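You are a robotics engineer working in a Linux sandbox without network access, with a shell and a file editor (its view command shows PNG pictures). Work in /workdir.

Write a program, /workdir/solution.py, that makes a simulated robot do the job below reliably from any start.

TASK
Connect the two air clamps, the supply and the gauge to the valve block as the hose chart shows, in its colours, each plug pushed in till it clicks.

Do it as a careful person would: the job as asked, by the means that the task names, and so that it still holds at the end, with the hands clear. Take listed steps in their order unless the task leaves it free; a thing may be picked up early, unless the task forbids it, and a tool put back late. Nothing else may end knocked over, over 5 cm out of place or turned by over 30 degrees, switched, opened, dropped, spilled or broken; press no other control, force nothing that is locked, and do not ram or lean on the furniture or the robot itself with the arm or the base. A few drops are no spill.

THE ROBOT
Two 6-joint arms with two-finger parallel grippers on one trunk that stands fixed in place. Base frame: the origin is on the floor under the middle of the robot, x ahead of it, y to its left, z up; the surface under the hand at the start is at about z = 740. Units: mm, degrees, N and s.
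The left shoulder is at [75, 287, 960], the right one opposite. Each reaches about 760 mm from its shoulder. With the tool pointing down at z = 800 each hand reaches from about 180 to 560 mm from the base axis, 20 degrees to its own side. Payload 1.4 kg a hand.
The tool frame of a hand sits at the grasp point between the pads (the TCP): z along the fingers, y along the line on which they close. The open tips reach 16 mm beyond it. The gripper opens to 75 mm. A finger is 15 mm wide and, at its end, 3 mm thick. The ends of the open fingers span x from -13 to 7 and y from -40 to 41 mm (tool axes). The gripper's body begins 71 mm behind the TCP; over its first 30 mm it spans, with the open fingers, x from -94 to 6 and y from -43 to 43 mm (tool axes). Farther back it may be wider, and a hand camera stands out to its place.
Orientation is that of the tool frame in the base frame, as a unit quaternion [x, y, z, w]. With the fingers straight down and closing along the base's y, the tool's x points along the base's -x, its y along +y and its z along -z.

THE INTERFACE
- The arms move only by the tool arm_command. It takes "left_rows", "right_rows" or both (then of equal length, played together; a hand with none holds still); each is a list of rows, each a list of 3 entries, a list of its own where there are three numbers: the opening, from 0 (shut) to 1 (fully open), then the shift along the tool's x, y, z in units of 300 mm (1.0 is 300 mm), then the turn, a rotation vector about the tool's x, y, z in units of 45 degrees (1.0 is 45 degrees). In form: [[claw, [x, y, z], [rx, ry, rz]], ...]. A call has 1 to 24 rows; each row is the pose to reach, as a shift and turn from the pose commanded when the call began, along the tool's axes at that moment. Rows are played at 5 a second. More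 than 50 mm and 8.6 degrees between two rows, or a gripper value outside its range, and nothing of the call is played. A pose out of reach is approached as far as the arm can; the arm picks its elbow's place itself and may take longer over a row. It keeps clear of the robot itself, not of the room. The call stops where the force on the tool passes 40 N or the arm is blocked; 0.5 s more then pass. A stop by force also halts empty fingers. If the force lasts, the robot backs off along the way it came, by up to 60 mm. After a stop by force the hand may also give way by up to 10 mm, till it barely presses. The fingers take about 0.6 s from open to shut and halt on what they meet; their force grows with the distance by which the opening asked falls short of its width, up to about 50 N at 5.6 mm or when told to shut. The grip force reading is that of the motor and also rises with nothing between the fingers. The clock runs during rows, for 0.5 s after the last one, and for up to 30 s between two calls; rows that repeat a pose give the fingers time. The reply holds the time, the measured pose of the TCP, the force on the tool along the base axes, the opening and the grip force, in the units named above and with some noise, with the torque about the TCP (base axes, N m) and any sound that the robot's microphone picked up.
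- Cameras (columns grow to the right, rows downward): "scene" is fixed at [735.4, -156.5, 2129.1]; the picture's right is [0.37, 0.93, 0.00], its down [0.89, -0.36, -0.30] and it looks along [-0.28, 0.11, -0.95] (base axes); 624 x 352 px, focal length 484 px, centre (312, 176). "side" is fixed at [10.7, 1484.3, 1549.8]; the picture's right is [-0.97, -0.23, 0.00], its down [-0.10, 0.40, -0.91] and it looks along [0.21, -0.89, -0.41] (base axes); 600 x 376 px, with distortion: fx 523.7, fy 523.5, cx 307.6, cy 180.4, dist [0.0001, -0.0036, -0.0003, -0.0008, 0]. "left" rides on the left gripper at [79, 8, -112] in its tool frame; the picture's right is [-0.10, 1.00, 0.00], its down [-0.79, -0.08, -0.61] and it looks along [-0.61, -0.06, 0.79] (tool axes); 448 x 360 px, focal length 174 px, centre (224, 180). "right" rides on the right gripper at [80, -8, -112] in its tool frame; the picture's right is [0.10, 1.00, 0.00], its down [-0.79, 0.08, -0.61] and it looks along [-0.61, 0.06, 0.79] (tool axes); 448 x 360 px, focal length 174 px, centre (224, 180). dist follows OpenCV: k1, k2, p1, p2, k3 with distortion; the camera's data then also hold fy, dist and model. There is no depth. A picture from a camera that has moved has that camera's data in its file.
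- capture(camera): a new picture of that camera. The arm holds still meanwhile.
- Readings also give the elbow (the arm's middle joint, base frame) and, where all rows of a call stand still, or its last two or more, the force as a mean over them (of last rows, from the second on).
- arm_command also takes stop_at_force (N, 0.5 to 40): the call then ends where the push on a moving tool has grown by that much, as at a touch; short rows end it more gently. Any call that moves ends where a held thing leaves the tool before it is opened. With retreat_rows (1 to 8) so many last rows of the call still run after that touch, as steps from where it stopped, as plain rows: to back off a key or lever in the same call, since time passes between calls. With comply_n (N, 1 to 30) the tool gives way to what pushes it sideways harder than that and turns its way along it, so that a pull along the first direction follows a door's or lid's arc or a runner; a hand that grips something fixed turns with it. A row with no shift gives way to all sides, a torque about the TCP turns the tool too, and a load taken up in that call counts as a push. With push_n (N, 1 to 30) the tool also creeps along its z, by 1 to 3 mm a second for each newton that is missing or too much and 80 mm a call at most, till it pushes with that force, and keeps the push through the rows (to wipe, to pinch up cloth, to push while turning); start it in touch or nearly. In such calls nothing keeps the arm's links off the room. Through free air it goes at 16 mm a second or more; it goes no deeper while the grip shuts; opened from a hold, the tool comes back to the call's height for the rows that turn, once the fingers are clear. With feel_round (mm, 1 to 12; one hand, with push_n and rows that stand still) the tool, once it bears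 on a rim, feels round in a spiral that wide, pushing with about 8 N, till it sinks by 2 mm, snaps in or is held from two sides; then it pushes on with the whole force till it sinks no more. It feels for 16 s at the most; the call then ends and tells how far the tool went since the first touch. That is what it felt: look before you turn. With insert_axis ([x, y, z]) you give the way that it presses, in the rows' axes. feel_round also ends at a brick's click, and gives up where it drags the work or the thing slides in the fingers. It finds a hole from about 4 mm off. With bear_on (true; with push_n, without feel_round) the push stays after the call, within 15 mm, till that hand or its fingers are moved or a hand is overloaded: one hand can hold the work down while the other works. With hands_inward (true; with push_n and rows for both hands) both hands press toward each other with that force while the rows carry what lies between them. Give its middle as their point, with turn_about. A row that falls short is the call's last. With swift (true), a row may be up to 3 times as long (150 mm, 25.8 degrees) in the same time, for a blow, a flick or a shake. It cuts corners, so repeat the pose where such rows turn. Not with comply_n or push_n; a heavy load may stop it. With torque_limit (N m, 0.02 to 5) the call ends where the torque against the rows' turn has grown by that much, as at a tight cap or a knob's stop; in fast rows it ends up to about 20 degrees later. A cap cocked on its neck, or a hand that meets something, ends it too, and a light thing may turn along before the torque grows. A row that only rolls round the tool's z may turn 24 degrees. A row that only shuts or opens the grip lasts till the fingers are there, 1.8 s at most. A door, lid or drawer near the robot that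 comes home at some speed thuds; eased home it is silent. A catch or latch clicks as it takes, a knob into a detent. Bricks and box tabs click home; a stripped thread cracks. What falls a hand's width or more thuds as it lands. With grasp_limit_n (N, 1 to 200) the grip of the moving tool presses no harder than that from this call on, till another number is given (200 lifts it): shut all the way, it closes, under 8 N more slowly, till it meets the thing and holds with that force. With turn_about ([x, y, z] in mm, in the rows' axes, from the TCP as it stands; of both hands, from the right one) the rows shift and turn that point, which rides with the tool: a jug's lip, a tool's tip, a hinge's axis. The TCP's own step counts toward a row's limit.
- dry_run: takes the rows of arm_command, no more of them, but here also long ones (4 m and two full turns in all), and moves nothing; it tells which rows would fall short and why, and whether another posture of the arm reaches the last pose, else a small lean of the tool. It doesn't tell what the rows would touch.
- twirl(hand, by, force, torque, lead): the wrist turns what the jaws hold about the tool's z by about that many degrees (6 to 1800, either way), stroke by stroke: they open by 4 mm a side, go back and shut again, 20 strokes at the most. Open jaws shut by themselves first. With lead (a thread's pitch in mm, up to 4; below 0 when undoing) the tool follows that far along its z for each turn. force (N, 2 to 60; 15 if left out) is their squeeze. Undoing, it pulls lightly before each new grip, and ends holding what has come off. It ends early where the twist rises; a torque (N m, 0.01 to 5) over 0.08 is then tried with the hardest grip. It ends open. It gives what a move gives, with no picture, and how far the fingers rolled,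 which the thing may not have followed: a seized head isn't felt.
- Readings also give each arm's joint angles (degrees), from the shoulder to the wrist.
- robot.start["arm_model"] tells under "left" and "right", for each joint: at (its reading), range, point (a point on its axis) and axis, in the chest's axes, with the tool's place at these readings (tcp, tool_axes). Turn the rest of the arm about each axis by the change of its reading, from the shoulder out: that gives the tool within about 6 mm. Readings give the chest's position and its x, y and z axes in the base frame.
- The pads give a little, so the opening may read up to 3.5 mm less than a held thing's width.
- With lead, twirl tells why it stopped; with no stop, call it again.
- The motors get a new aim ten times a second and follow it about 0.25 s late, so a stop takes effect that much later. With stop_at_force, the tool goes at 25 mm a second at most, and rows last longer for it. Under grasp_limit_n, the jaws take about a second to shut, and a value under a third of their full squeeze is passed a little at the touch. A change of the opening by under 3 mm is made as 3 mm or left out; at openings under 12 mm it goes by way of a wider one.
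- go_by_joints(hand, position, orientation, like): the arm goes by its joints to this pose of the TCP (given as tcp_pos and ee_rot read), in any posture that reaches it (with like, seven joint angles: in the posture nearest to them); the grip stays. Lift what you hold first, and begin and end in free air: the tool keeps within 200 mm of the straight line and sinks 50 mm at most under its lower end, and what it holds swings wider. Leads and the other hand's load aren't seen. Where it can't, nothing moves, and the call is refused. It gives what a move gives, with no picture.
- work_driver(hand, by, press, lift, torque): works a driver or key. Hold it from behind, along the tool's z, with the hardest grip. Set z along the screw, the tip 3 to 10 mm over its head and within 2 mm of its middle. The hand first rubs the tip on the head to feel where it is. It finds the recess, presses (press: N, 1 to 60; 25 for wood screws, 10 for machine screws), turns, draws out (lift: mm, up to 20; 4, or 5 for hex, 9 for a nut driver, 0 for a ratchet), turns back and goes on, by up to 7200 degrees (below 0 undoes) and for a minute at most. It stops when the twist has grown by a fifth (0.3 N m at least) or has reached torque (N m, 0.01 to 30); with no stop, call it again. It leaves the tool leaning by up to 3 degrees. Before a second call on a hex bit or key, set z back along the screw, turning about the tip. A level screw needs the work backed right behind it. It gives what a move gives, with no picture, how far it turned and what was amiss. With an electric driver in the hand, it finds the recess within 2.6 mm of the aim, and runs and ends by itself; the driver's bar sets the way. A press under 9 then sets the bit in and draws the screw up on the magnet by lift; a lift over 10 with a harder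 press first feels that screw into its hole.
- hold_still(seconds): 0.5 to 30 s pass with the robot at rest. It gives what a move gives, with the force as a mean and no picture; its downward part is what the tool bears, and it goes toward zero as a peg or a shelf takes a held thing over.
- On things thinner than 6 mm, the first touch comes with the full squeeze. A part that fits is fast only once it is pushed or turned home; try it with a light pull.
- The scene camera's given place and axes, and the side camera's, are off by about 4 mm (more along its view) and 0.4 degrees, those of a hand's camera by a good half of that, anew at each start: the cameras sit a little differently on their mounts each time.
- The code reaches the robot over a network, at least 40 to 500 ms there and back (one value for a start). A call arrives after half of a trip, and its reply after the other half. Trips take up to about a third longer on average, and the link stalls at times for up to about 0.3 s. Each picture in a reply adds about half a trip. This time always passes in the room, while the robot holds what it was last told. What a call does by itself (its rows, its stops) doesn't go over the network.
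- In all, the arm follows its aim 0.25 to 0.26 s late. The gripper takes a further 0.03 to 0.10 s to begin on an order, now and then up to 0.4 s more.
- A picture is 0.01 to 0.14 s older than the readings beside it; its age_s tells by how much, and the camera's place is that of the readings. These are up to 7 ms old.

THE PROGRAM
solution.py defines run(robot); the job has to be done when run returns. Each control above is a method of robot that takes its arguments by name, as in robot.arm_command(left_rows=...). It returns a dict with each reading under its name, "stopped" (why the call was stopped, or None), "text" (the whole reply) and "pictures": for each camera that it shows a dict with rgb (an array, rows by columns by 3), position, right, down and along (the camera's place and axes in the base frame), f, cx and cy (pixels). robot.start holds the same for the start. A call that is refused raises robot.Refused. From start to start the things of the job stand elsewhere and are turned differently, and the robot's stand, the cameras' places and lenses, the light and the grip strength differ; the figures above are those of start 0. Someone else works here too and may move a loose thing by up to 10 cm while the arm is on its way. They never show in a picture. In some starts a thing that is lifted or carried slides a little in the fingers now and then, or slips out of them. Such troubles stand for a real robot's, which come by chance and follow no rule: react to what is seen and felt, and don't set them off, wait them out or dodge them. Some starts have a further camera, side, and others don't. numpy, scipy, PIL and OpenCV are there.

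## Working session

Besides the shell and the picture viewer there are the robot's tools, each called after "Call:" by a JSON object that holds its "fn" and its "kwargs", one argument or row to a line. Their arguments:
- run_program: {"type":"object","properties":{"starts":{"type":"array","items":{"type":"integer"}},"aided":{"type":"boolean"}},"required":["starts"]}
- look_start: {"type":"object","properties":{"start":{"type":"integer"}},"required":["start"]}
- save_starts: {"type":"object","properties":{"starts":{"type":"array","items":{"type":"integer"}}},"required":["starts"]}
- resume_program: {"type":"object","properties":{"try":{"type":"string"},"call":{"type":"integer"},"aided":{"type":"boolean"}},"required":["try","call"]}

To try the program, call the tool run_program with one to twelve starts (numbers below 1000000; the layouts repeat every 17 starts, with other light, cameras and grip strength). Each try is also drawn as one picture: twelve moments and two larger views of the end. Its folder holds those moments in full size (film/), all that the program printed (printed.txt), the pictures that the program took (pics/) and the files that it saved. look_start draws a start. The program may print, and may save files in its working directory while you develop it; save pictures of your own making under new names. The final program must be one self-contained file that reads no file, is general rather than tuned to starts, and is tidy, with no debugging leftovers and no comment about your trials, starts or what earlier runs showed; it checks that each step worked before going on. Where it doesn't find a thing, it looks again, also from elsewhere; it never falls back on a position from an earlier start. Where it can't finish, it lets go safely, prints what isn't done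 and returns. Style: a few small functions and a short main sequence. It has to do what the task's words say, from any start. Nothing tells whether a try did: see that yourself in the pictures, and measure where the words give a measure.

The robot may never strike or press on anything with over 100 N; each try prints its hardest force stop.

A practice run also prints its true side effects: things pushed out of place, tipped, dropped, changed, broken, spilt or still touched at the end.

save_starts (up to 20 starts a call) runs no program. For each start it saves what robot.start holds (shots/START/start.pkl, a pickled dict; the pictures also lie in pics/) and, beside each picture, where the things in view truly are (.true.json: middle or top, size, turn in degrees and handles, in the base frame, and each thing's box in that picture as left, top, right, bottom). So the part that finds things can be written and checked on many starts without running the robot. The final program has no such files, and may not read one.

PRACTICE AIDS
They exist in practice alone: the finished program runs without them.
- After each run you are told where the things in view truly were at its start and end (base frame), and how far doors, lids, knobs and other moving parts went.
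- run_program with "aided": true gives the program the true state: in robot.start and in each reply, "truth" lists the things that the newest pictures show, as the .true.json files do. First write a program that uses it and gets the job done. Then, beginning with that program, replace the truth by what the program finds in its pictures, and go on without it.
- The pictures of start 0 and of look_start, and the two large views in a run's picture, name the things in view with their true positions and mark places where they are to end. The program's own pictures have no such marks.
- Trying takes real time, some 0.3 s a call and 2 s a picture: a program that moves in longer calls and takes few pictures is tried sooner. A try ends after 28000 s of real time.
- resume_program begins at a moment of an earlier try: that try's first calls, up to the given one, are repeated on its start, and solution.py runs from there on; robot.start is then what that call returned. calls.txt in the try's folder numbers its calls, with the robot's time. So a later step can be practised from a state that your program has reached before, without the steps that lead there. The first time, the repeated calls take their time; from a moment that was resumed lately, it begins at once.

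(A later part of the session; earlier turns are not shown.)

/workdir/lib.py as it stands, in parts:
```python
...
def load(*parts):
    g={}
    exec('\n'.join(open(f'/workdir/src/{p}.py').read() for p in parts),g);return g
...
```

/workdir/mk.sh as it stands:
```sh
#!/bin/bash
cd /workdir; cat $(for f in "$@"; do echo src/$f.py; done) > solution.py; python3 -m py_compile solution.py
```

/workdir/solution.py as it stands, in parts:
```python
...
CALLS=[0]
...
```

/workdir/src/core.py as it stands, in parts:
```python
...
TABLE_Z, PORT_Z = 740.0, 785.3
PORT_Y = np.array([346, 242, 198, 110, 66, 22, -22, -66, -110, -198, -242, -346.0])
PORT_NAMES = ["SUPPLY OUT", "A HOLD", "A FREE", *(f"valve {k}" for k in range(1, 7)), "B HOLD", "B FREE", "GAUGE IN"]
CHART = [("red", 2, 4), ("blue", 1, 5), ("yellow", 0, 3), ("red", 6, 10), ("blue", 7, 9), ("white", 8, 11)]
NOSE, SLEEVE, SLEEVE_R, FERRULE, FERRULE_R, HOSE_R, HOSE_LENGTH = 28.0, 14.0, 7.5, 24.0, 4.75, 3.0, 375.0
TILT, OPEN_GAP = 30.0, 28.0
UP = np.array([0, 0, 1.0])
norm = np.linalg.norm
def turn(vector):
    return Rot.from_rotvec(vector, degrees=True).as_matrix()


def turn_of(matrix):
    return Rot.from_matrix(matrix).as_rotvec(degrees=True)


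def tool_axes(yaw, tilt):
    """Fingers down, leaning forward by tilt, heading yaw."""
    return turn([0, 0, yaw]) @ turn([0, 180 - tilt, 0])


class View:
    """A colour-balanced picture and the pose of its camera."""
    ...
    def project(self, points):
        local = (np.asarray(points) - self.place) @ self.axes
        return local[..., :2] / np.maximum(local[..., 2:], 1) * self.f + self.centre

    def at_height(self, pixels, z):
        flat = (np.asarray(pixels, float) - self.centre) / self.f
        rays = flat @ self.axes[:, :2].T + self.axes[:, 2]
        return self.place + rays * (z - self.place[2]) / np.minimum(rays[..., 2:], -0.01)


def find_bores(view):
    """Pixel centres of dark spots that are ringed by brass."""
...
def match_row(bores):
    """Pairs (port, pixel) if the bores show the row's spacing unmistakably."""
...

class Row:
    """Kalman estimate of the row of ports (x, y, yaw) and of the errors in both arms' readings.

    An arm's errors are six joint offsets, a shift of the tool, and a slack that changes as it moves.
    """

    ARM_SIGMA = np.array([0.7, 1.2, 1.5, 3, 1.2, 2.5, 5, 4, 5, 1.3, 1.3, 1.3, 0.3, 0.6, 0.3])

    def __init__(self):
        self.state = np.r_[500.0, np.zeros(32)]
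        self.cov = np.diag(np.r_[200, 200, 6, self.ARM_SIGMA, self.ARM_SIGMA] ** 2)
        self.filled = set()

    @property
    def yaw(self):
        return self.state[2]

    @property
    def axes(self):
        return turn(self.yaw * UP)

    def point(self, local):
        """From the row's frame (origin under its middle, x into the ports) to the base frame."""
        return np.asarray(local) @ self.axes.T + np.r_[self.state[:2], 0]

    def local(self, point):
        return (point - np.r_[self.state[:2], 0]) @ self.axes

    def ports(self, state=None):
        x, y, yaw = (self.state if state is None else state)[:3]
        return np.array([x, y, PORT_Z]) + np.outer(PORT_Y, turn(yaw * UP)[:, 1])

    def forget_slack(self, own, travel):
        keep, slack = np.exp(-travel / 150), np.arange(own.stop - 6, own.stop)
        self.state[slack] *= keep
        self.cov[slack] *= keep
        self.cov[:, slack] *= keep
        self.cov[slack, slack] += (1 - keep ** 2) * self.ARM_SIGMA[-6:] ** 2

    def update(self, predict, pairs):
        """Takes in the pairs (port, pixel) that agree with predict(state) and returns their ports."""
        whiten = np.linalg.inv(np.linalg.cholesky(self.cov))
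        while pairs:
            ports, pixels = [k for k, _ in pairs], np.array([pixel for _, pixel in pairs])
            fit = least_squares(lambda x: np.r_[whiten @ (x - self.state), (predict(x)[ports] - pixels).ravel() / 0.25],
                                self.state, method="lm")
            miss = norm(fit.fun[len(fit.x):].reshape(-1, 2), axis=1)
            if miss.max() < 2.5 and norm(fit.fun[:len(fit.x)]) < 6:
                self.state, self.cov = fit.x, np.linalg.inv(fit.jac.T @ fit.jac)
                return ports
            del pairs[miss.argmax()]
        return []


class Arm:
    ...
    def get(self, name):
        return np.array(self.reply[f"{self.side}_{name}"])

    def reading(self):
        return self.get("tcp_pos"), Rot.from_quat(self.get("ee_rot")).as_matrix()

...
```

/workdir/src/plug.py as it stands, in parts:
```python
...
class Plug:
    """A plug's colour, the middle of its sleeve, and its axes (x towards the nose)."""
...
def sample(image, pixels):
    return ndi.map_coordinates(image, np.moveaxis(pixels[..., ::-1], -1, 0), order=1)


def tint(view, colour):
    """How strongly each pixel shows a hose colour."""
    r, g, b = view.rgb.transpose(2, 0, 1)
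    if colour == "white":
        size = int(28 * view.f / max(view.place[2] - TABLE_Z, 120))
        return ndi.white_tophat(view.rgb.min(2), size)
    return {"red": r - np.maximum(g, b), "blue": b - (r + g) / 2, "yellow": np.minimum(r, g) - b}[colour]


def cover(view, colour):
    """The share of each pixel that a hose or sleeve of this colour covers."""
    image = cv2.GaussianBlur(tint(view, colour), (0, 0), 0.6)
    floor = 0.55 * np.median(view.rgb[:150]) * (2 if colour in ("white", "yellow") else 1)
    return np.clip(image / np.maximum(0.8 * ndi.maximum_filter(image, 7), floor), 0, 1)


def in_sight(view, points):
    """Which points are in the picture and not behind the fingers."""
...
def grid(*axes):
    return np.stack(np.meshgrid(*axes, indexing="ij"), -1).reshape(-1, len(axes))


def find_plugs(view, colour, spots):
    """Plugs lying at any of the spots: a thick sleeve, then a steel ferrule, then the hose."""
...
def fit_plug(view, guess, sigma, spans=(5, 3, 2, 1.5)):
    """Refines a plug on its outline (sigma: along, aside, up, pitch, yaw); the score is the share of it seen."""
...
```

```bash
cd /workdir; python3 - <<'E'
import re
s=open('src/core.py').read()
a=s.index('class Row:')
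s=s[:a]+'''class Row:
    """Kalman estimate of the row of ports (x, y, yaw) and of the errors in both arms' readings.

    An arm's errors are six joint offsets, a shift of the tool, and a slack that changes as it moves.
    """

    ARM_SIGMA = np.array([0.7, 1.2, 1.5, 3, 1.2, 2.5, 5, 4, 5, 1.3, 1.3, 1.3, 0.3, 0.6, 0.3])

    def __init__(self):
        self.state = np.r_[500.0, np.zeros(32)]
        self.cov = np.diag(np.r_[200, 200, 6, self.ARM_SIGMA, self.ARM_SIGMA] ** 2)
        self.filled = set()

    def forget_slack(self, own, travel):
        keep, slack = np.exp(-travel / 150), np.arange(own.stop - 6, own.stop)
        self.state[slack] *= keep
        self.cov[slack] *= keep
        self.cov[:, slack] *= keep
        self.cov[slack, slack] += (1 - keep ** 2) * self.ARM_SIGMA[-6:] ** 2

    def update(self, predict, pairs):
        """Takes in the pairs (port, pixel) that agree with predict(state) and returns their ports."""
        whiten = np.linalg.inv(np.linalg.cholesky(self.cov))
        while pairs:
            ports, pixels = [k for k, _ in pairs], np.array([pixel for _, pixel in pairs])
            fit = least_squares(lambda x: np.r_[whiten @ (x - self.state), (predict(x)[ports] - pixels).ravel() / 0.25],
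                                self.state, method="lm")
            miss = norm(fit.fun[len(fit.x):].reshape(-1, 2), axis=1)
            if miss.max() < 2.5 and norm(fit.fun[:len(fit.x)]) < 6:
                self.state, self.cov = fit.x, np.linalg.inv(fit.jac.T @ fit.jac)
                return ports
            del pairs[miss.argmax()]
        return []


class Arm:
    """One soft-jointed arm. Its poses are true ones in the row's frame, unless they are called read."""

    STIFFNESS = np.array([80, 80, 80, 10, 10, 10.0])
    PLAY = np.array([0.35, 1.1, -0.95, 0.85, 0.75, 0.6])

    def __init__(self, robot, side, row):
        self.robot, self.side, self.row, self.reply = robot, side, row, robot.start
        self.sign, self.own = (1, slice(3, 18)) if side == "left" else (-1, slice(18, 33))
        model = robot.start["arm_model"][side]
        self.used = np.any(model["axis"], axis=1)
        self.joints = [np.array(model[key])[self.used] for key in ("axis", "point", "at")]
        self.limits = np.array(model["range"])[self.used].T + [[4], [-4]]
        self.tool = np.array(model["tcp"]), np.array(model["tool_axes"]).T
        self.gap, self.oriented = OPEN_GAP, False
        self.take(robot.start)
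        self.aim = self.looked = self.reading

    def take(self, reply):
        self.reply, self.angles = reply, np.array(reply[f"{self.side}_joint angles"])[self.used]
        self.reading = np.array(reply[f"{self.side}_tcp_pos"]), Rot.from_quat(reply[f"{self.side}_ee_rot"]).as_matrix()
        self.width = reply[f"{self.side}_finger_gap"]
        self.jacobian = self.chain(self.angles)[2]

    def chain(self, angles):
        """Read tool place, tool axes and Jacobian (per degree) at these joint angles."""
        R, t, lines = np.eye(3), np.zeros(3), []
        for axis, point, at, angle in zip(*self.joints, angles):
            axis, point = R @ axis, R @ point + t
            step = turn(axis * (angle - at))
            R, t = step @ R, step @ (t - point) + point
            lines.append((axis, point))
        tcp = R @ self.tool[0] + t
        jacobian = np.array([np.r_[np.radians(np.cross(axis, tcp - point)), axis] for axis, point in lines]).T
        return tcp + self.reply["chest position"], R @ self.tool[1], jacobian

    def correction(self, state):
        """The shift and the turn that take the read pose of the tool to the true one."""
        (p, R), own, back = self.reading, state[self.own], turn(-state[2] * UP)
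        error = self.jacobian @ own[:6] + np.r_[R @ own[6:9], 0, 0, 0] + own[9:]
        return back @ (p + error[:3] - np.r_[state[:2], 0]), back @ turn(error[3:]), back

    def pose(self):
        p, twist, _ = self.correction(self.row.state)
        return p, twist @ self.reading[1]

    def as_read(self, p, R):
        here, twist, back = self.correction(self.row.state)
        return self.reading[0] + (p - here) @ back, twist.T @ R

    def reaches(self, p, R):
        (p, R), angles = self.as_read(p, R), self.angles
        for _ in range(25):
            q, S, J = self.chain(angles)
            miss = np.r_[p - q, turn_of(R @ S.T)]
            if norm(miss) < 1:
                return True
            step = np.linalg.solve(J.T @ J + 0.01 * np.eye(6), J.T @ miss)
            angles = np.clip(angles + step * min(1, 20 / abs(step).max()), *self.limits)
        return False

    def look(self):
        """Takes a picture, refines the estimate by the bores in it and corrects its pose."""
        return self.register(self.robot.capture(camera=self.side)["pictures"][self.side])

    def register(self, picture):
        view, row, (tcp, R) = View(picture), self.row, self.reading
        place, axes = view.place, view.axes
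        row.forget_slack(self.own, 2 + norm(tcp - self.looked[0]) + 3 * norm(turn_of(R @ self.looked[1].T)))
        self.looked = tcp, R

        def predict(state):
            p, twist, _ = self.correction(state)
            view.place, view.axes = p + twist @ (place - tcp), twist @ axes
            return view.project(PORTS)

        bores, pairs = find_bores(view), []
        if not self.oriented:
            pairs = match_row(bores)
        elif len(bores):
            gaps = norm(predict(row.state)[:, None] - bores, axis=2)
            depth = (PORTS - view.place) @ view.axes[:, 2]
            pairs = [(k, bores[gaps[k].argmin()]) for k in range(len(gaps))
                     if k not in row.filled and depth[k] > 50 and gaps[k].min() * depth[k] / view.f < 14]
        view.ports = row.update(predict, pairs)
        self.oriented |= len(view.ports) > 5
        predict(row.state)
        view.tool, view.gap = self.pose(), self.width
        return view

    def play(self, poses, stride=42):
        """Plays read poses in as many rows and calls as it takes. Tells whether it got through."""
        steps, (p0, R0) = [], self.aim
        for p, R in poses:
            twist = turn_of(R @ R0.T)
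            n = int(1 + max(norm(p - p0) / stride, norm(twist) / 8))
            steps += [(p0 + (p - p0) * k / n, turn(twist * k / n) @ R0) for k in range(1, n + 1)]
            p0, R0 = p, R
        for part in np.array_split(np.arange(len(steps)), (len(steps) + 23) // 24):
            p, R = self.aim
            rows = [[self.gap / 75, list(R.T @ (q - p) / 300), list(turn_of(R.T @ S) / 45)]
                    for q, S in steps[part[0]:part[-1] + 1]]
            self.take(self.robot.arm_command(**{f"{self.side}_rows": rows}))
            self.aim = self.reading if self.reply["stopped"] else steps[part[-1]]
            if self.reply["stopped"]:
                return False
        return True

    def move(self, *poses, stride=42):
        """Goes through the poses and comes to rest."""
        return self.play([self.as_read(*pose) for pose in poses + poses[-1:]], stride)

    def wobble(self, p, R):
        """Goes to a pose with a dying wobble, which leaves no joint held off it by friction."""
        (p, R), swing = self.as_read(p, R), self.jacobian @ self.PLAY * 1.8
        sizes = (-1.0) ** np.arange(11) * np.linspace(1, 0, 11)
        return self.play([(p + swing[:3] * size, turn(swing[3:] * size) @ R) for size in sizes])

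    def settle(self, p, R, tolerance, tries=3):
        """Wobbles home, aiming off by what the tool fell short. Returns the place that it aimed at."""
        aim = p
        for _ in range(tries):
            self.wobble(aim, R)
            miss = self.pose()[0] - p
            aim = aim - 0.7 * np.clip(miss, -6, 6)
            if norm(miss) < tolerance:
                break
        return aim

    def press(self, p, R, force, rows=10):
        """Bears on along the row's x with a force that swells and fades, bending the joints so the tool stays put."""
        (p, R), (tcp, axes, _) = self.as_read(p, R), self.chain(self.angles)
        torques = np.degrees(self.jacobian[:3].T @ turn(self.row.state[2] * UP)[:, 0]) * force / 1000
        shares = 1 - abs(np.arange(1 - rows, rows + 1) / rows)
        bent = [self.chain(self.angles + share * np.degrees(torques / self.STIFFNESS)) for share in shares]
        return self.play([(p + q - tcp, S @ axes.T @ R) for q, S, _ in bent])

    def grip(self, gap):
        self.gap = gap
        self.play([self.aim] * 2)
'''
s=s.replace('''PORT_NAMES =''','''PORTS = np.array([[0, y, PORT_Z] for y in PORT_Y])
PORT_NAMES =''')
s=s.replace('''TILT, OPEN_GAP = 30.0, 28.0
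''','''TILT, OPEN_GAP, PUSH_N, PULL_N = 30.0, 28.0, 33.0, 11.0
GRIP = np.array([-11, 0, 11.5])
''').replace("UP = np.array([0, 0, 1.0])","AHEAD, LEFT, UP = np.eye(3)")
open('src/core.py','w').write(s)
s=open('src/plug.py').read()
s=s.replace('"red": r - np.maximum(g, b)','"red": r - g - abs(g - b)')
open('src/plug.py','w').write(s)
E
cat > src/job.py <<'E'


def park(arm):
    arm.move((np.array([230, arm.sign * 400, 980]) - np.r_[arm.row.state[:2], 0], tool_axes(0, 0)))


def find_row(arm):
    """Looks for the row of ports, then at it from several sides to learn the arm's errors."""
    for x, y, z, tilt in ((330, 60, 900, 40), (360, 160, 900, 35), (300, -20, 880, 40), (400, 60, 920, 30)):
        arm.move((np.array([x, arm.sign * y, z]) - np.r_[arm.row.state[:2], 0], tool_axes(0, tilt)))
        arm.look()
        if arm.oriented:
            break
    else:
        return False
    for x, y, z, yaw, tilt in ((-80, 70, 830, 0, 35), (-110, 330, 850, -25, 30), (-90, 180, 830, 25, 25)):
        arm.move((np.array([x, arm.sign * y, z]), tool_axes(arm.sign * yaw, tilt)))
        arm.look()
    return True


def seated(colour, port):
    return Plug(colour, PORTS[port] - SLEEVE * AHEAD, np.eye(3), port=port)


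def survey(arm):
    """Two near views and a far one of this arm's side."""
    views = []
    for x, y, z in ((-200, 150, 950), (-80, 320, 860), (-80, 110, 860)):
        arm.move((np.array([x, arm.sign * y, z]), tool_axes(0, 0)))
        views.append(arm.look())
    return views


def loose_plugs(views, colour, filled):
    """The plugs of one colour that lie on the table, each as its best view shows it."""
    spots, found = grid(np.arange(-330, 10, 2.5), np.arange(-650, 650, 2.5), [TABLE_Z + SLEEVE_R]), []
    for view in views:
        fitted = view.at_height(view.project(PORTS[sorted(filled)] - SLEEVE * AHEAD), TABLE_Z + SLEEVE_R)
        for guess in find_plugs(view, colour, spots[in_sight(view, spots)]):
            plug = fit_plug(view, guess, np.array([4, 4, 1.5, 3, 8]), (3, 2, 1.5))
            if plug.score * guess.score > 0.3 and plug.score > 0.55 and (norm(fitted - guess.centre, axis=1) > 12).all():
                plug.score *= guess.score * min(1, 300 / norm(view.place - plug.centre))
                found.append(plug)
    plugs = []
    for plug in sorted(found, key=lambda plug: -plug.score):
        if all(norm(plug.centre - other.centre) > 14 for other in plugs):
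            plugs.append(plug)
    return plugs


def pair_up(view, ends):
    """The pairs of ends that most likely belong to one hose each."""
    links = link_costs(view, ends) - 25
    pairs = [pair for pair in itertools.combinations(range(len(ends)), 2) if links[pair] < 0]
    choices = [()] + [(pair,) for pair in pairs]
    choices += [two for two in itertools.combinations(pairs, 2) if not set(two[0]) & set(two[1])]
    best = min(choices, key=lambda choice: sum(links[pair] for pair in choice))
    return [(ends[i], ends[j]) for i, j in best]


def open_jobs(views, colour, filled):
    """Pairs (plug, port): the loose plugs of this colour whose port is known."""
    routes = [ports for c, *ports in CHART if c == colour and not filled.issuperset(ports)]
    if not routes:
        return []
    loose = loose_plugs(views, colour, filled)[:4]
    ends = [seated(colour, port) for route in routes for port in route if port in filled] + loose
    if len(routes) == 1 and len(ends) == 2:
        hoses = [ends]
    else:
        hoses = pair_up(views[0], ends) if loose else []
    fresh, jobs = [route for route in routes if filled.isdisjoint(route)], []
    hoses.sort(key=lambda hose: -hose[0].centre[1] - hose[1].centre[1])
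    for k, (one, other) in enumerate(hoses):
        if one.port is not None and other.port is None:
            jobs += [(other, sum(route) - one.port) for route in routes if one.port in route]
        elif one.port is None and fresh:
            on_left = k == 0 if len(hoses) == 2 else one.centre[1] + other.centre[1] > 0
            swap = (other.centre - one.centre) @ (one.axes[:, 1] + other.axes[:, 1]) > 0
            jobs += zip((other, one) if swap else (one, other), fresh[0 if on_left else -1])
    return jobs


def grasp_pose(plug):
    p = plug.at(*GRIP)
    return np.r_[p[:2], max(p[2], TABLE_Z + SLEEVE_R + GRIP[2])], plug.axes @ tool_axes(0, TILT)


def clutter(views, plug, filled):
    """How much lies where the fingers go down, or stands in their way above."""
    feet = plug.at(*grid(np.arange(-16, 7, 3), [-17, -14.5, -12, 12, 14.5, 17], [-3]).T)
    view = min(views, key=lambda view: abs((view.place - plug.centre) @ plug.axes[:, 1]) / (view.place[2] - TABLE_Z)
               + norm(view.place - plug.centre) / 500 + 3 * (1 - in_sight(view, feet).mean()))
    lying = sum(sample(cover(view, colour), view.project(feet)) for colour in ("red", "blue", "yellow", "white"))
    fingers = plug.at(np.arange(-35, 6, 10))
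    above = [norm(fingers[:, None, :2] - seated("", port).at(np.arange(-100, 20, 10))[:, :2], axis=2).min()
             for port in filled]
    return 6 * np.mean(lying > 0.5) + sum(max(0, 1 - gap / 42) for gap in above) * 2


def pick(arm, plug):
    """Finds the plug again from close by and takes it by the back of its sleeve."""
    arm.gap = OPEN_GAP
    p, R = grasp_pose(plug)
    arm.move((p - 35 * R[:, 2] + 55 * UP, R), (p - 35 * R[:, 2], R))
    for _ in range(3):
        view = arm.look()
        near = find_plugs(view, plug.colour, plug.centre + grid(*[np.arange(-18, 19, 1.5)] * 2, [0]))
        near = [other for other in near if other.axes[:, 0] @ plug.axes[:, 0] > 0.85]
        if not near:
            return False
        guess = min(near, key=lambda other: norm(other.centre - plug.centre) + 0.4 * abs(other.yaw - plug.yaw))
        plug = fit_plug(view, guess, np.array([6, 3, 4, 4, 6]), (5, 3, 2, 1.5, 1.5))
        (p, R), (here, axes) = grasp_pose(plug), arm.pose()
        if abs((p - here) @ R[:, 1]) < 6 and norm(turn_of(R @ axes.T)) < 10:
            break
        arm.move((p - 35 * R[:, 2], R))
    arm.move((p - 12 * R[:, 2], R))
    arm.settle(p, R, 2, 2)
    if norm(arm.pose()[0] - p) > 6:
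        return False
    arm.grip(0)
    return 11.5 < arm.width < 15.5


def held_plug(arm, colour):
    """The plug between the fingers in the tool's frame, if it sits well enough to be pushed in."""
    view = arm.look()
    p, R = view.tool
    axes = R @ tool_axes(0, TILT).T
    guesses = [Plug(colour, p - axes @ (GRIP + shift), axes) for shift in ([0, 0, 0], [6, 0, 0], [-6, 0, 0])]
    plug = max((fit_plug(view, guess, np.array([4, 2, 2, 8, 1.5])) for guess in guesses), key=lambda plug: plug.score)
    ahead = (plug.centre - p) @ plug.axes[:, 0]
    if arm.width < 11 or plug.score < 0.6 or not 4 < ahead < 20 or norm(turn_of(plug.axes @ axes.T)) > 14:
        return None
    return Plug(colour, (plug.centre - p) @ R, R.T @ plug.axes)


def offer(held, nose):
    """The tool pose that has the held plug level, with its nose there."""
    R = turn(AHEAD * -np.degrees(np.arcsin((held.axes.T)[2, 1]))) @ held.axes.T
    return nose - R @ held.at(NOSE), R


def carry(arm, port):
    """Draws the held plug clear of the sockets and brings it before the port, over any fitted ones."""
    (p, R), goal = arm.pose(), PORTS[port] + GRIP + [-NOSE - 22, 0, -3]
    low, high = sorted((p[1], goal[1]))
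    height = goal[2] + 38 * any(low - 30 < PORT_Y[k] < high + 30 for k in arm.row.filled)
    clear = np.array([min(p[0], -70), p[1], p[2] + 10])
    level = tool_axes(0, TILT)
    arm.move((clear, R), (np.r_[clear[:2], height], R), (np.array([-80, goal[1], height]), level), (goal, level), stride=20)
    arm.wobble(goal, level)


def insert(arm, colour, port):
    """Lines the held plug up with the bore, pushes it home and tries it with a light pull."""
    for aside in (0, 0, 1.2, -1.2):
        held = held_plug(arm, colour)
        if held is None:
            return False
        mouth, R = offer(held, PORTS[port] + aside * LEFT)
        aim = arm.settle(mouth - 4 * AHEAD, R, 1) + 4 * AHEAD
        for advance in (3, 8):
            arm.wobble(aim + advance * AHEAD, R)
        if arm.pose()[0][0] - mouth[0] > 3:
            for force in (PUSH_N, PUSH_N + 3):
                arm.press(aim + 12 * AHEAD, R, force)
                home = arm.pose()[0]
                arm.press(np.r_[home[0], aim[1:]], R, -PULL_N, 5)
                if arm.pose()[0][0] > max(home[0] - 3, mouth[0] + 11):
                    return True
                break
        arm.move((mouth + [-22, 0, -3], R))
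        arm.wobble(mouth + [-22, 0, -3], R)
    return False


def let_go(arm):
    arm.grip(OPEN_GAP)
    p, R = arm.pose()
    arm.move((p - 40 * R[:, 2], R), (np.r_[p[:2] - 50 * R[:2, 2], 870], R))


def put_down(arm):
    p, R = arm.pose()
    back = np.array([-120, p[1], p[2]])
    arm.move((back, R), (np.r_[back[:2], TABLE_Z + SLEEVE_R + GRIP[2]], R), stride=15)


def connect(arm, plug, port):
    done = False
    if pick(arm, plug):
        carry(arm, port)
        done = insert(arm, plug.colour, port)
        if not done:
            put_down(arm)
    let_go(arm)
    return done


def next_job(arm, failures):
    """The plug on this arm's side that is easiest to take, and its port."""
    views, filled, options = survey(arm), arm.row.filled, []
    for colour in ("red", "blue", "yellow", "white"):
        for plug, port in open_jobs(views, colour, filled):
            if arm.sign * PORT_Y[port] > 0 and arm.reaches(*grasp_pose(plug)):
                options.append((clutter(views, plug, filled) + failures[port] + 0.15 * ORDER.index(min(port, 11 - port)), plug, port))
    return min(options, key=lambda option: option[0], default=None), options


ORDER = [2, 4, 0, 3, 1, 5]


def run(robot):
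    row = Row()
    arms = [Arm(robot, side, row) for side in ("right", "left")]
    park(arms[1])
    for arm in arms:
        find_row(arm)
        park(arm)
    work(arms)


def work(arms):
    row = arms[0].row
    failures = np.zeros(len(PORTS))
    for arm in arms[::-1] * 2:
        for _ in range(9):
            if all(port in row.filled for port in range(12) if arm.sign * PORT_Y[port] > 0):
                break
            job, _ = next_job(arm, failures)
            if job is None:
                break
            _, plug, port = job
            if connect(arm, plug, port):
                row.filled.add(port)
            else:
                failures[port] += 0.5
        park(arm)
E
cat > src/dbg.py <<'E'

import pickle as _pk, time as _tm, sys as _sys, traceback as _tb
np.set_printoptions(suppress=True,precision=1,linewidth=170,floatmode='fixed',sign=' ')
LOG=[];EV=[];TAG=[''];TRUTH=[None];CALLS=[0];ARMS={}
class _Counting:
    def __init__(s,r): s._r=r;s.start=r.start;s.Refused=r.Refused
    def __getattr__(s,n):
        f=getattr(s._r,n)
        def g(**k):
            r=f(**k);CALLS[0]+=1
            x=[l for l in r['text'].split('\n') if not l.startswith(('left','right','clock','chest','stops so','taken'))]
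            if x: P('   !',[y[:90] for y in x])
            return r
        return g
def P(*a): print(f'[{CALLS[0]}]',*a)
def _look(self):
    r=self.robot.capture(camera=self.side);picture=r['pictures'][self.side];TRUTH[0]=r.get('truth')
    v=self.register(picture)
    LOG.append(dict(pic=picture,side=self.side,place=v.place,axes=v.axes,tool=v.tool,gap=v.gap,seen=v.ports,angles=self.angles,reading=self.reading,state=self.row.state.copy(),cov=self.row.cov.copy(),filled=set(self.row.filled),tag=_sys._getframe(1).f_code.co_name,truth=TRUTH[0],call=CALLS[0]))
    v.n=len(LOG)-1
    return v
Arm.look=_look
_init=Arm.__init__
def _i(self,*a): _init(self,*a);ARMS[self.side]=self
Arm.__init__=_i
SNAP={}
def snap():
    a=ARMS['left'];SNAP[CALLS[0]]=dict(state=a.row.state.copy(),cov=a.row.cov.copy(),filled=set(a.row.filled),arms={k:dict(aim=x.aim,gap=x.gap,looked=x.looked) for k,x in ARMS.items()})
def dump():
    _pk.dump(LOG,open('log.pkl','wb'));_pk.dump(SNAP,open('snap.pkl','wb'))
def rel(a):
    p,R=a.pose();k=abs(PORT_Y-p[1]).argmin();return f'{p-[0,PORT_Y[k],PORT_Z] if TAG[0]=="insert" else p} {turn_of(R@tool_axes(0,TILT).T)} w{a.width} t{a.reply["clock"]:.0f}'
def wrap(name,after,owner=None):
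    f=getattr(owner,name) if owner else globals()[name]
    def g(*a,**k):
        if not owner and name in('pick','insert','next_job','carry','let_go'): TAG[0]=name;snap()
        r=f(*a,**k);after(r,*a,**k);return r
    setattr(owner,name,g) if owner else globals().__setitem__(name,g)
def ps(p): return f'{p.colour} {p.centre} y{p.yaw:.0f} p{np.degrees(np.arcsin(p.axes[2,0])):.0f} s{p.score:.2f}'
def _nj(r,arm,*a):
    P('JOB',arm.side,'pic',len(LOG)-1,sorted(arm.row.filled))
    for c,p,k in sorted(r[1],key=lambda o:o[0]): print(f'      {c:.2f}',ps(p),'->',k)
wrap('next_job',_nj)
wrap('pick',lambda r,arm,p:P(' pick',r,rel(arm),'pic',len(LOG)-1))
wrap('carry',lambda r,arm,p:None)
wrap('let_go',lambda r,arm:None)
def _hp(r,arm,c):
    T=tool_axes(0,TILT);P('  held',None if r is None else (T@r.centre,turn_of(T@r.axes)),'w',arm.width,'ports',LOG[-1]['seen'],'pic',len(LOG)-1)
wrap('held_plug',_hp)
MOUTH=[None]
wrap('offer',lambda r,*a:MOUTH.__setitem__(0,r))
def _d(arm):
    p,R=arm.pose();return f'{p-MOUTH[0][0]} {turn_of(R@MOUTH[0][1].T)}'
wrap('wobble',lambda r,arm,p,R:TAG[0]=='insert' and P('   wob',p-MOUTH[0][0],'->',_d(arm)) or TAG[0]=='pick' and P('   wob',arm.pose()[0]-p),Arm)
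wrap('press',lambda r,arm,p,R,f,*a:P('   press',f,_d(arm),arm.width),Arm)
def _ins(r,arm,c,port):
    P(' insert',c,port,r)
wrap('insert',_ins)
_lc=link_costs
def link_costs(v,pl):
    r=_lc(v,pl);print('      links',pl[0].colour,[p.port if p.port is not None else int(p.centre[1]) for p in pl],r[np.triu_indices(len(pl),1)]);return r
_run=run
def run(robot):
    try: main(_Counting(robot))
    except Exception: _tb.print_exc(file=_sys.stdout)
    dump()
    print('FILLED',sorted(ARMS['left'].row.filled),'cpu',round(_tm.process_time()))
main=_run
def restore(robot,run,call):
    S=_pk.load(open(f'/workdir/runs/{run}/snap.pkl','rb'))[call];CALLS[0]=call
    row=Row();row.state,row.cov,row.filled=S['state'],S['cov'],S['filled']
    arms=[Arm(robot,s,row) for s in('right','left')] if 'left_joint angles' in robot.start else None
    for a in arms:
        a.__dict__.update(S['arms'][a.side]);a.oriented=True
    return arms
E
./mk.sh core plug job dbg
```

```text
(no output)
```

Call:
{"fn": "run_program", "kwargs": {
  "starts": [1],
  "aided": true
}}

```text
start 1: the program ran to its end; ended at 1869 s after 952 calls; force stops 1, the hardest at 40 N; side effects: none; picture: runs/026_start1/film.png
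truly, at the start (base frame, mm): yellow clamp hose middle [247.0, 288.0, 744.0]; yellow hose plug middle [354.0, 349.0, 747.0], turned -83.0 degrees; yellow hose plug middle [365.0, 254.0, 747.0], turned -83.0 degrees; blue clamp hose middle [327.0, 181.0, 744.0]; blue hose plug middle [442.0, 223.0, 747.0], turned -93.0 degrees; blue hose plug middle [437.0, 127.0, 747.0], turned -93.0 degrees; red clamp hose middle [262.0, 101.0, 746.0]; red hose plug middle [369.0, 163.0, 748.0], turned -81.0 degrees; red hose plug middle [379.0, 66.0, 747.0], turned -84.0 degrees; red clamp hose middle [249.0, 36.0, 746.0]; red hose plug middle [352.0, 102.0, 747.0], turned -79.0 degrees; red hose plug middle [368.0, 9.0, 747.0], turned -81.0 degrees; blue clamp hose middle [313.0, -124.0, 746.0]; blue hose plug middle [429.0, -99.0, 747.0], turned -102.0 degrees; blue hose plug middle [421.0, -179.0, 747.0], turned -95.0 degrees; white clamp hose middle [305.0, -174.0, 744.0]
truly, at the end (base frame, mm): yellow clamp hose middle [340.0, 330.0, 758.0]; yellow hose plug middle [474.0, 394.0, 785.0], turned -88.0 degrees; yellow hose plug middle [389.0, 182.0, 761.0], turned -140.0 degrees; blue clamp hose middle [328.0, 244.0, 756.0]; blue hose plug middle [467.0, 291.0, 784.0], turned -88.0 degrees; blue hose plug middle [380.0, 110.0, 748.0], turned -136.0 degrees; red clamp hose middle [392.0, 124.0, 752.0]; red hose plug middle [471.0, 247.0, 785.0], turned -88.0 degrees; red hose plug middle [481.0, -7.0, 748.0], turned -125.0 degrees; red clamp hose middle [342.0, -147.0, 756.0]; red hose plug middle [407.0, -19.0, 748.0], turned -48.0 degrees; red hose plug middle [473.0, -193.0, 785.0], turned -88.0 degrees; blue clamp hose middle [363.0, -81.0, 765.0]; blue hose plug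 middle [473.0, -16.0, 784.0], turned -91.0 degrees; blue hose plug middle [472.0, -148.0, 785.0], turned -91.0 degrees; white clamp hose middle [288.0, -230.0, 744.0]
3  1.1] -> [-2.0  0.1 -0.1] [ 0.2 -0.1 -0.4]
[873]    wob [ 1.4 -1.3  1.2] -> [ 1.0  0.3  0.2] [ 0.4 -0.1 -0.4]
[874]    wob [ 6.4 -1.3  1.2] -> [ 2.3  0.9 -1.1] [ 0.4  0.6 -0.3]
[876]    wob [-22.0   0.0  -3.0] -> [-20.7   0.5  -8.0] [ 0.3  0.6 -0.2]
[876]  insert white 11 False
      links red [10, -49, -49] [ 40.0   5.6  40.0]
      links blue [1, 67, 301] [  7.1  40.0  36.6]
[885] JOB right pic 193 [0, 1, 2, 4, 7, 9, 10]
      3.22 white [ -77.7 -226.3  747.6] y4 p-1 s0.76 -> 8
      4.80 white [ -96.1 -347.2  747.0] y-7 p-1 s0.82 -> 11
      4.82 red [-82.8 -49.5 747.0] y45 p-3 s0.38 -> 6
[889]    wob [ 3.2  1.3  4.6]
[890]    wob [ 6.5  2.2  4.8]
[891]  pick False [ -85.9 -223.9  770.7] [ 0.1  3.2  3.6] w0.0 t1771 pic 194
      links red [10, -50, -53] [ 40.0   5.1  40.0]
      links blue [1, 67, 302] [  7.4  40.0  38.2]
[899] JOB right pic 197 [0, 1, 2, 4, 7, 9, 10]
      3.66 white [ -76.9 -229.7  747.6] y2 p0 s0.86 -> 8
      4.26 red [-82.0 -53.5 747.5] y47 p-2 s0.53 -> 6
      4.80 white [ -96.3 -347.2  747.8] y-7 p-1 s0.86 -> 11
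[903]    wob [-0.1  1.0  2.8]
[904]    wob [ 1.6  1.4  2.0]
[905]  pick False [ -90.3 -226.4  769.8] [ 0.7  1.6  1.7] w0.0 t1793 pic 198
      links red [10, -49, -56] [ 40.0   4.4  40.0]
      links blue [1, 67, 304] [  6.6  40.0  37.6]
[913] JOB right pic 201 [0, 1, 2, 4, 7, 9, 10]
      3.52 red [-81.6 -56.3 747.5] y46 p-1 s0.51 -> 6
      4.10 white [ -77.6 -233.9  747.6] y0 p-1 s0.75 -> 8
      4.80 white [ -96.0 -347.0  746.6] y-7 p-1 s0.84 -> 11
[919]    wob [ 4.2 -1.2  6.7]
[920]    wob [ 7.1 -0.2  8.6]
[920]  pick False [-85.2 -67.1 765.9] [-1.8  3.0 44.7] w28.1 t1817 pic 203
      links red [10, -49, -56] [ 40.0   4.3  40.0]
[928] JOB right pic 206 [0, 1, 2, 4, 7, 9, 10]
      4.10 red [-80.5 -56.7 747.2] y45 p-2 s0.48 -> 6
      4.23 white [ -76.9 -235.0  747.8] y-0 p-1 s0.81 -> 8
      4.80 white [ -95.8 -346.7  747.5] y-7 p-0 s0.83 -> 11
[934]    wob [ 4.7 -2.2  5.4]
[935]    wob [ 7.8 -3.0  8.0]
[935]  pick False [-83.7 -69.0 764.9] [-2.7  4.4 43.8] w28.1 t1840 pic 208
      links red [10, -49, -56] [ 40.0   4.4  40.0]
[943] JOB right pic 211 [0, 1, 2, 4, 7, 9, 10]
      4.21 white [ -76.5 -235.0  747.8] y0 p-1 s0.82 -> 8
      4.73 red [-80.9 -56.6 747.3] y46 p-2 s0.49 -> 6
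      4.80 white [ -95.8 -347.1  746.6] y-7 p-1 s0.87 -> 11
[947]    wob [ 4.1  2.4  4.3]
[948]    wob [ 8.3  3.5  4.6]
[949]  pick False [ -89.7 -231.1  771.1] [ 0.7  2.8  0.1] w0.0 t1863 pic 212
FILLED [0, 1, 2, 4, 7, 9, 10] cpu 111
```

```bash
cd /workdir; head -150 runs/026_start1/printed.txt
```

```text
      links red [51, -42, 15, 112] [  2.9  40.0  30.4  13.3  40.0   3.6]
      links blue [77, 173, -150, -228] [  4.3  40.0  40.0  40.0  40.0   2.8]
[25] JOB left pic 10 []
      0.00 red [-120.8  112.8  747.0] y9 p-3 s0.91 -> 2
      0.15 red [-108.0   16.0  746.5] y7 p2 s0.92 -> 4
      0.30 yellow [-135.8  300.1  746.2] y7 p1 s0.86 -> 0
      0.60 blue [-47.6 173.6 746.3] y-3 p-1 s0.80 -> 1
      0.70 yellow [-124.8  203.9  746.0] y7 p1 s0.96 -> 3
      0.75 blue [-49.9  77.2 746.5] y-3 p-1 s0.82 -> 5
[29]    wob [-1.6 -0.5  1.0]
[30]  pick True [-126.1  111.2  760.0] [-0.2  4.2  9.5] w13.5 t47 pic 11
[33]   held (array([ 10.8,  -2.8, -11.4]), array([-0.0, -0.8,  0.2])) w 13.5 ports [0, 1, 3, 4, 5, 6, 7] pic 12
[34]    wob [-4.0  0.0  0.0] -> [-7.6 -1.7 -0.6] [-0.2 -0.1  0.3]
[35]    wob [-1.5  1.2  0.4] -> [-3.3 -1.2 -0.0] [-0.2  0.1  0.3]
[36]    wob [-2.0  2.0  0.5] -> [-4.0 -0.3 -0.6] [-0.2  0.4  0.1]
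[37]    wob [ 5.0  2.2  0.9] -> [ 0.5 -0.3 -0.6] [-0.2  0.3  0.1]
[38]    wob [ 10.0   2.2   0.9] -> [ 4.3  0.3 -1.6] [-0.1  0.8  0.1]
[39]    ! ['heard: snap', 'stopped in row 11 (left hand): the arm was blocked; the commanded pose is now the measured']
[39]    press 33.0 [ 19.5   0.2   1.5] [-0.4 -2.2  0.4] 13.5
[40]    press -11.0 [16.3  0.1 -0.4] [-0.1  0.2  0.1] 13.5
[42]    wob [-22.0   0.0  -3.0] -> [10.8 -2.7  1.4] [-0.6 -6.2  0.2]
[43]   held (array([ 10.8,  -2.9, -12.2]), array([ 0.0,  8.3, -0.7])) w 13.5 ports [0, 1, 3, 4, 5, 6] pic 13
[44]    wob [-4.0  0.0  0.0] -> [14.7 -0.7  0.6] [-0.3 -3.0  0.0]
[45]    wob [-8.2  0.5 -0.5] -> [14.1 -0.4  2.1] [-0.4 -4.0  0.1]
[46]    wob [-12.4   0.8  -1.9] -> [13.3 -0.6  2.8] [-0.5 -4.8  0.2]
[47]    wob [-9.6  1.2 -3.9] -> [13.2 -0.4  2.4] [-0.4 -4.6  0.3]
[48]    wob [-4.6  1.2 -3.9] -> [13.5 -0.1  2.4] [-0.4 -4.0  0.2]
[49]    press 33.0 [ 14.0   1.4   2.6] [-0.4 -3.8  0.5] 13.5
[50]    press -11.0 [ 14.8   1.7   0.9] [ 0.2 -0.8  0.4] 13.5
[50]  insert red 2 True
      links red [2, -42, 9, 60] [ 40.0   5.9  27.1  20.2   2.8  40.0]
      links blue [174, 76, -151, -230] [ 10.5  40.0  40.0  40.0  40.0   2.6]
[58] JOB left pic 16 [2]
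      0.15 red [-94.8   9.7 746.8] y-35 p0 s0.90 -> 4
      0.30 yellow [-135.2  300.2  746.1] y7 p0 s0.87 -> 0
      0.75 blue [-47.1  76.7 746.4] y-7 p-2 s0.79 -> 5
      1.66 blue [-41.7 174.4 746.1] y-6 p-0 s0.80 -> 1
      3.30 yellow [-124.1  204.0  746.2] y7 p1 s0.97 -> 3
[67]    wob [ 3.7  4.3  0.2]
[68]    wob [ 4.7  3.9  0.3]
[69]  pick True [-101.7   16.9  760.2] [  1.2   0.8 -35.3] w13.5 t128 pic 19
[72]   held (array([ 13.7,  -3.2, -13.2]), array([ 0.0, -0.9, -1.1])) w 13.5 ports [1, 3, 6, 7, 8, 9] pic 20
[73]    wob [-4.0  0.0  0.0] -> [-1.2  0.9  2.0] [ 0.0 -0.9 -0.0]
[74]    wob [-6.0 -0.6 -1.4] -> [-1.8  0.2  0.5] [ 0.3 -0.8 -0.1]
[75]    wob [-7.6 -0.8 -1.7] -> [-3.5  0.4 -0.9] [ 0.3 -0.5 -0.1]
[76]    wob [-0.9 -1.0 -1.1] -> [ 0.1  0.9 -0.7] [ 0.5 -0.5  0.1]
[77]    wob [ 4.1 -1.0 -1.1] -> [ 5.2 -0.2 -0.3] [ 0.3 -0.5  0.2]
[78]    ! ['stopped in row 12 (left hand): the arm was blocked; the commanded pose is now the measured']
[78]    press 33.0 [ 7.6  0.8  1.2] [ 0.1 -0.9  0.4] 13.5
[79]    press -11.0 [-0.3  5.4 -3.9] [ 1.1  1.3  0.2] 13.5
[81]    wob [-22.0   0.0  -3.0] -> [-18.1   6.9  -7.6] [ 1.5 -0.2  0.3]
[82]   held (array([ 12.8,  -2.6, -13.5]), array([-0.0, -0.8, -1.2])) w 13.5 ports [1, 5, 6, 7, 8] pic 21
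[83]    wob [-4.0  0.0  0.0] -> [ 0.2  4.4  3.6] [ 0.5 -1.8  0.7]
[84]    wob [-6.9 -3.1 -2.5] -> [ 0.3  1.5  0.6] [ 0.8 -1.5  0.5]
[85]    wob [-9.9 -4.2 -3.0] -> [-2.8  2.5 -1.5] [ 0.9 -1.1  0.4]
[86]    wob [-3.7 -5.9 -1.9] -> [ 1.9  0.4  1.4] [ 0.7 -1.5  0.4]
[87]    wob [ 1.3 -5.9 -1.9] -> [ 4.8  0.8  0.2] [ 0.9 -1.1  0.6]
[88]    ! ['stopped in row 12 (left hand): the arm was blocked; the commanded pose is now the measured']
[88]    press 33.0 [ 7.3  2.0  1.8] [ 0.8 -1.5  0.9] 13.5
[89]    press -11.0 [-0.6 -0.2 -6.1] [ 0.9  1.2 -0.1] 13.5
[91]    wob [-22.0   0.0  -3.0] -> [-18.3   7.5  -8.6] [ 1.4 -0.0  0.1]
[92]   held (array([ 11.4,  -2.6, -13.0]), array([ 0.0, -0.6, -1.4])) w 13.5 ports [1, 3, 4, 5, 6, 7, 8] pic 22
[93]    wob [-4.0  0.0  0.0] -> [ 0.3  4.8  3.5] [ 0.5 -1.7  0.8]
[94]    wob [-7.0 -3.4 -2.5] -> [-0.4  2.7  1.1] [ 0.5 -1.4  0.5]
[95]    wob [-9.5 -5.2 -3.2] -> [-1.4  0.9  0.9] [ 0.8 -1.5  0.4]
[96]    wob [-4.4 -5.9 -3.8] -> [ 1.0  0.8 -1.1] [ 0.8 -1.3  0.5]
[97]    wob [ 0.6 -5.9 -3.8] -> [ 3.9  0.6 -1.3] [ 0.9 -1.0  0.6]
[98]    ! ['stopped in row 12 (left hand): the arm was blocked; the commanded pose is now the measured']
[98]    press 33.0 [ 14.3   0.4   1.7] [ 0.1 -3.0  1.2] 13.5
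[99]    press -11.0 [12.2 -0.0  0.3] [ 1.2 -0.3  0.4] 13.5
[99]  insert red 4 True
      links red [-41, 63, 23] [  2.9  40.0  40.0]
      links blue [77, 174, -152, -229] [ 15.5  40.0  40.0  40.0  40.0   3.1]
[107] JOB left pic 25 [2, 4]
      0.30 yellow [-133.9  299.6  746.4] y7 p-0 s0.88 -> 0
      1.66 blue [-41.8 174.4 746.2] y-6 p-0 s0.79 -> 1
      4.24 yellow [-122.8  203.1  746.8] y7 p-0 s0.93 -> 3
      4.50 blue [-47.9  77.1 747.7] y-8 p-1 s0.86 -> 5
[113]    wob [ 4.9  2.6  3.7]
[114]    wob [ 3.2  3.8  1.6]
[115]  pick True [-142.4  300.7  758.0] [ 0.2  1.1  6.9] w13.5 t229 pic 27
[118]   held (array([ 12.7,  -3.2, -11.6]), array([ 0.0, -1.4, -1.2])) w 13.5 ports [0, 1, 3] pic 28
[119]    wob [-4.0  0.0  0.0] -> [-2.3  5.7  6.4] [ 0.8 -1.6  0.3]
[120]    wob [-5.2 -4.0 -4.2] -> [-3.0  2.0  1.6] [ 0.6 -0.9  0.2]
[121]    wob [-5.9 -5.4 -5.3] -> [-3.3  0.3  0.6] [ 0.6 -0.9  0.3]
[122]    wob [ 0.7 -5.6 -5.7] -> [ 0.0 -0.4 -1.1] [ 0.6 -0.8  0.3]
[123]    wob [ 5.7 -5.6 -5.7] -> [ 4.8  0.5 -1.6] [ 0.7 -0.7  0.4]
[124]    ! ['stopped in row 11 (left hand): the arm was blocked; the commanded pose is now the measured']
[124]    press 33.0 [ 7.8 -0.4  2.6] [ 0.9 -1.6  0.2] 13.5
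[125]    press -11.0 [ -4.0  -5.9 -14.1] [-0.2  2.7  0.3] 13.5
[127]    wob [-22.0   0.0  -3.0] -> [-20.8  -3.4  -9.8] [-0.5  0.7  0.2]
[128]   held (array([ 11.3,  -3.2, -11.3]), array([ 0.0,  1.5, -0.6])) w 13.5 ports [0, 1, 3] pic 29
[129]    wob [-4.0  0.0  0.0] -> [-3.7 -3.2 -0.7] [-0.4 -0.0  0.1]
[130]    wob [-4.2  2.2  0.5] -> [-2.3 -2.0 -1.1] [-0.3 -0.0  0.0]
[131]    wob [-5.4  3.6  1.3] -> [-2.6  0.3 -0.9] [-0.4 -0.1  0.3]
[132]    wob [ 0.6  3.4  1.9] -> [ 2.4  0.7  1.6] [-0.3 -0.2  0.2]
[133]    wob [ 5.6  3.4  1.9] -> [ 2.7  0.0 -1.2] [-0.6  0.5  0.1]
[135]    wob [-22.0   0.0  -3.0] -> [-21.8  -3.2 -10.2] [-0.8  0.9  0.2]
[136]   held (array([ 12.8,  -3.0, -11.5]), array([-0.0,  1.0, -0.7])) w 13.5 ports [0, 1, 3] pic 30
[137]    wob [-4.0  0.0  0.0] -> [-0.6 -0.6  1.3] [-0.2 -1.0 -0.0]
[138]    wob [-6.4  0.4 -0.9] -> [-1.0 -0.2  0.1] [-0.3 -0.6  0.1]
[139]    wob [-8.5  0.5 -1.0] -> [-4.4 -1.0 -2.0] [-0.4 -0.2  0.2]
[140]    wob [-1.2  1.2  0.4] -> [ 0.9 -0.4  0.0] [-0.2 -0.6  0.1]
[141]    wob [ 3.8  1.2  0.4] -> [ 4.0  0.5 -0.5] [-0.3 -0.1 -0.1]
[142]    ! ['stopped in row 11 (left hand): the arm was blocked; the commanded pose is now the measured']
[142]    press 33.0 [ 7.2  0.0  2.3] [-0.1 -0.8 -0.2] 13.5
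[143]    press -11.0 [-0.6  0.9 -4.0] [-0.2  1.6  0.3] 13.5
[145]    wob [-22.0   0.0  -3.0] -> [-21.4  -4.3  -8.6] [-0.8  0.6  0.3]
[146]   held (array([ 12.5,  -3.0, -11.6]), array([ 0.0,  1.2, -0.9])) w 13.5 ports [0, 1, 3] pic 31
[147]    wob [-4.0  0.0  0.0] -> [-1.5 -0.0  1.1] [-0.1 -1.1 -0.2]
[148]    wob [-5.7  0.0 -0.8] -> [-1.3  0.1  0.8] [-0.3 -0.9 -0.2]
[149]    wob [-7.7 -0.0 -1.3] -> [-4.0 -0.9 -0.8] [-0.3 -0.5 -0.2]
[150]    wob [-0.7  0.6 -0.7] -> [ 0.4 -0.3  0.2] [-0.3 -0.8 -0.2]
[151]    wob [ 4.3  0.6 -0.7] -> [ 3.8 -0.4 -0.5] [-0.3 -0.3 -0.1]
[152]    ! ['stopped in row 11 (left hand): the arm was blocked; the commanded pose is now the measured']
[152]    press 33.0 [ 7.7 -0.8  3.6] [-0.1 -1.2 -0.3] 13.5
[153]    press -11.0 [-4.2 -1.2 -8.6] [-0.5  2.5  0.2] 13.5
[155]    wob [-22.0   0.0  -3.0] -> [-22.0  -3.9 -10.2] [-0.7  0.9  0.2]
[155]  insert yellow 0 False
      links blue [76, 173, -152, -228] [ 15.2  40.0  40.0  40.0  40.0   3.0]
[164] JOB left pic 34 [2, 4]
      0.80 yellow [-101.9  342.1  745.8] y8 p-1 s0.74 -> 0
      1.61 blue [-41.6 173.4 746.4] y-7 p1 s0.75 -> 1
      3.01 yellow [-92.5 207.2 746.2] y-8 p0 s0.91 -> 3
      4.76 blue [-47.7  76.8 747.5] y-8 p-2 s0.88 -> 5
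[173]    wob [ 2.6 -2.6  0.7]
[174]    wob [ 2.8 -3.1 -1.1]
[175]  pick True [-110.4  338.9  757.3] [-0.8  1.5  7.9] w13.5 t358 pic 37
[178]   held (array([ 10.5,  -2.9, -11.0]), array([ 0.0, -0.5, -0.9])) w 13.5 ports [0, 1, 3] pic 38
[179]    wob [-4.0  0.0  0.0] -> [-2.9  0.0  0.4] [-0.1 -0.8 -0.3]
[180]    wob [-4.8 -0.0 -0.3] -> [-2.4  0.2  0.0] [-0.1 -0.6 -0.0]
[181]    wob [-5.9 -0.1 -0.3] -> [-2.9 -0.2 -0.3] [-0.2 -0.5  0.1]
[182]    wob [ 0.3 -0.0 -0.1] -> [ 0.7 -0.0 -0.7] [-0.3 -0.3 -0.1]
[183]    wob [ 5.3 -0.0 -0.1] -> [ 3.6 -0.1 -0.6] [-0.2  0.0  0.2]
[184]    ! ['stopped in row 11 (left hand): the arm was blocked; the commanded pose is now the measured']
[184]    press 33.0 [ 6.2 -0.3  1.7] [ 0.0 -0.6 -0.0] 13.5
[185]    press -11.0 [-3.8 -1.8 -6.3] [-0.5  1.9  0.2] 13.5
[187]    wob [-22.0   0.0  -3.0] -> [-19.9  -4.0  -7.7] [-0.6  0.5  0.1]
[188]   held (array([ 10.4,  -3.0, -10.8]), array([ 0.0, -1.1, -0.5])) w 13.5 ports [1, 3] pic 39
[189]    wob [-4.0  0.0  0.0] -> [-0.3 -1.3  2.6] [-0.2 -1.3  0.2]
[190]    wob [-6.6  0.9 -1.8] -> [-1.2 -0.9  0.5] [-0.3 -1.0  0.1]
[191]    wob [-8.5  1.6 -2.2] -> [-3.4 -1.2 -0.9] [-0.4 -0.6  0.0]
[192]    wob [-2.0  2.4 -1.5] -> [ 0.3 -0.4 -0.6] [-0.3 -0.9 -0.1]
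[193]    wob [ 3.0  2.4 -1.5] -> [ 2.8 -1.0 -1.4] [-0.5 -0.2 -0.1]
[195]    wob [-22.0   0.0  -3.0] -> [-20.4  -4.1  -8.4] [-0.8  0.3  0.1]
[196]   held (array([ 11.8,  -2.9, -10.9]), array([ 0.0, -1.4, -0.7])) w 13.5 ports [0, 1, 3] pic 40
[197]    wob [-4.0  0.0  0.0] -> [ 0.2 -0.5  2.6] [-0.1 -1.3 -0.1]
[198]    wob [-6.9  0.3 -1.8] -> [-1.3 -0.6  0.3] [-0.3 -0.8 -0.1]
[199]    wob [-8.9  0.8 -2.0] -> [-4.3 -1.5 -1.7] [-0.4 -0.6 -0.1]
[200]    wob [-1.6  1.8 -0.8] -> [ 1.2  0.0  0.5] [-0.2 -0.9 -0.0]
```

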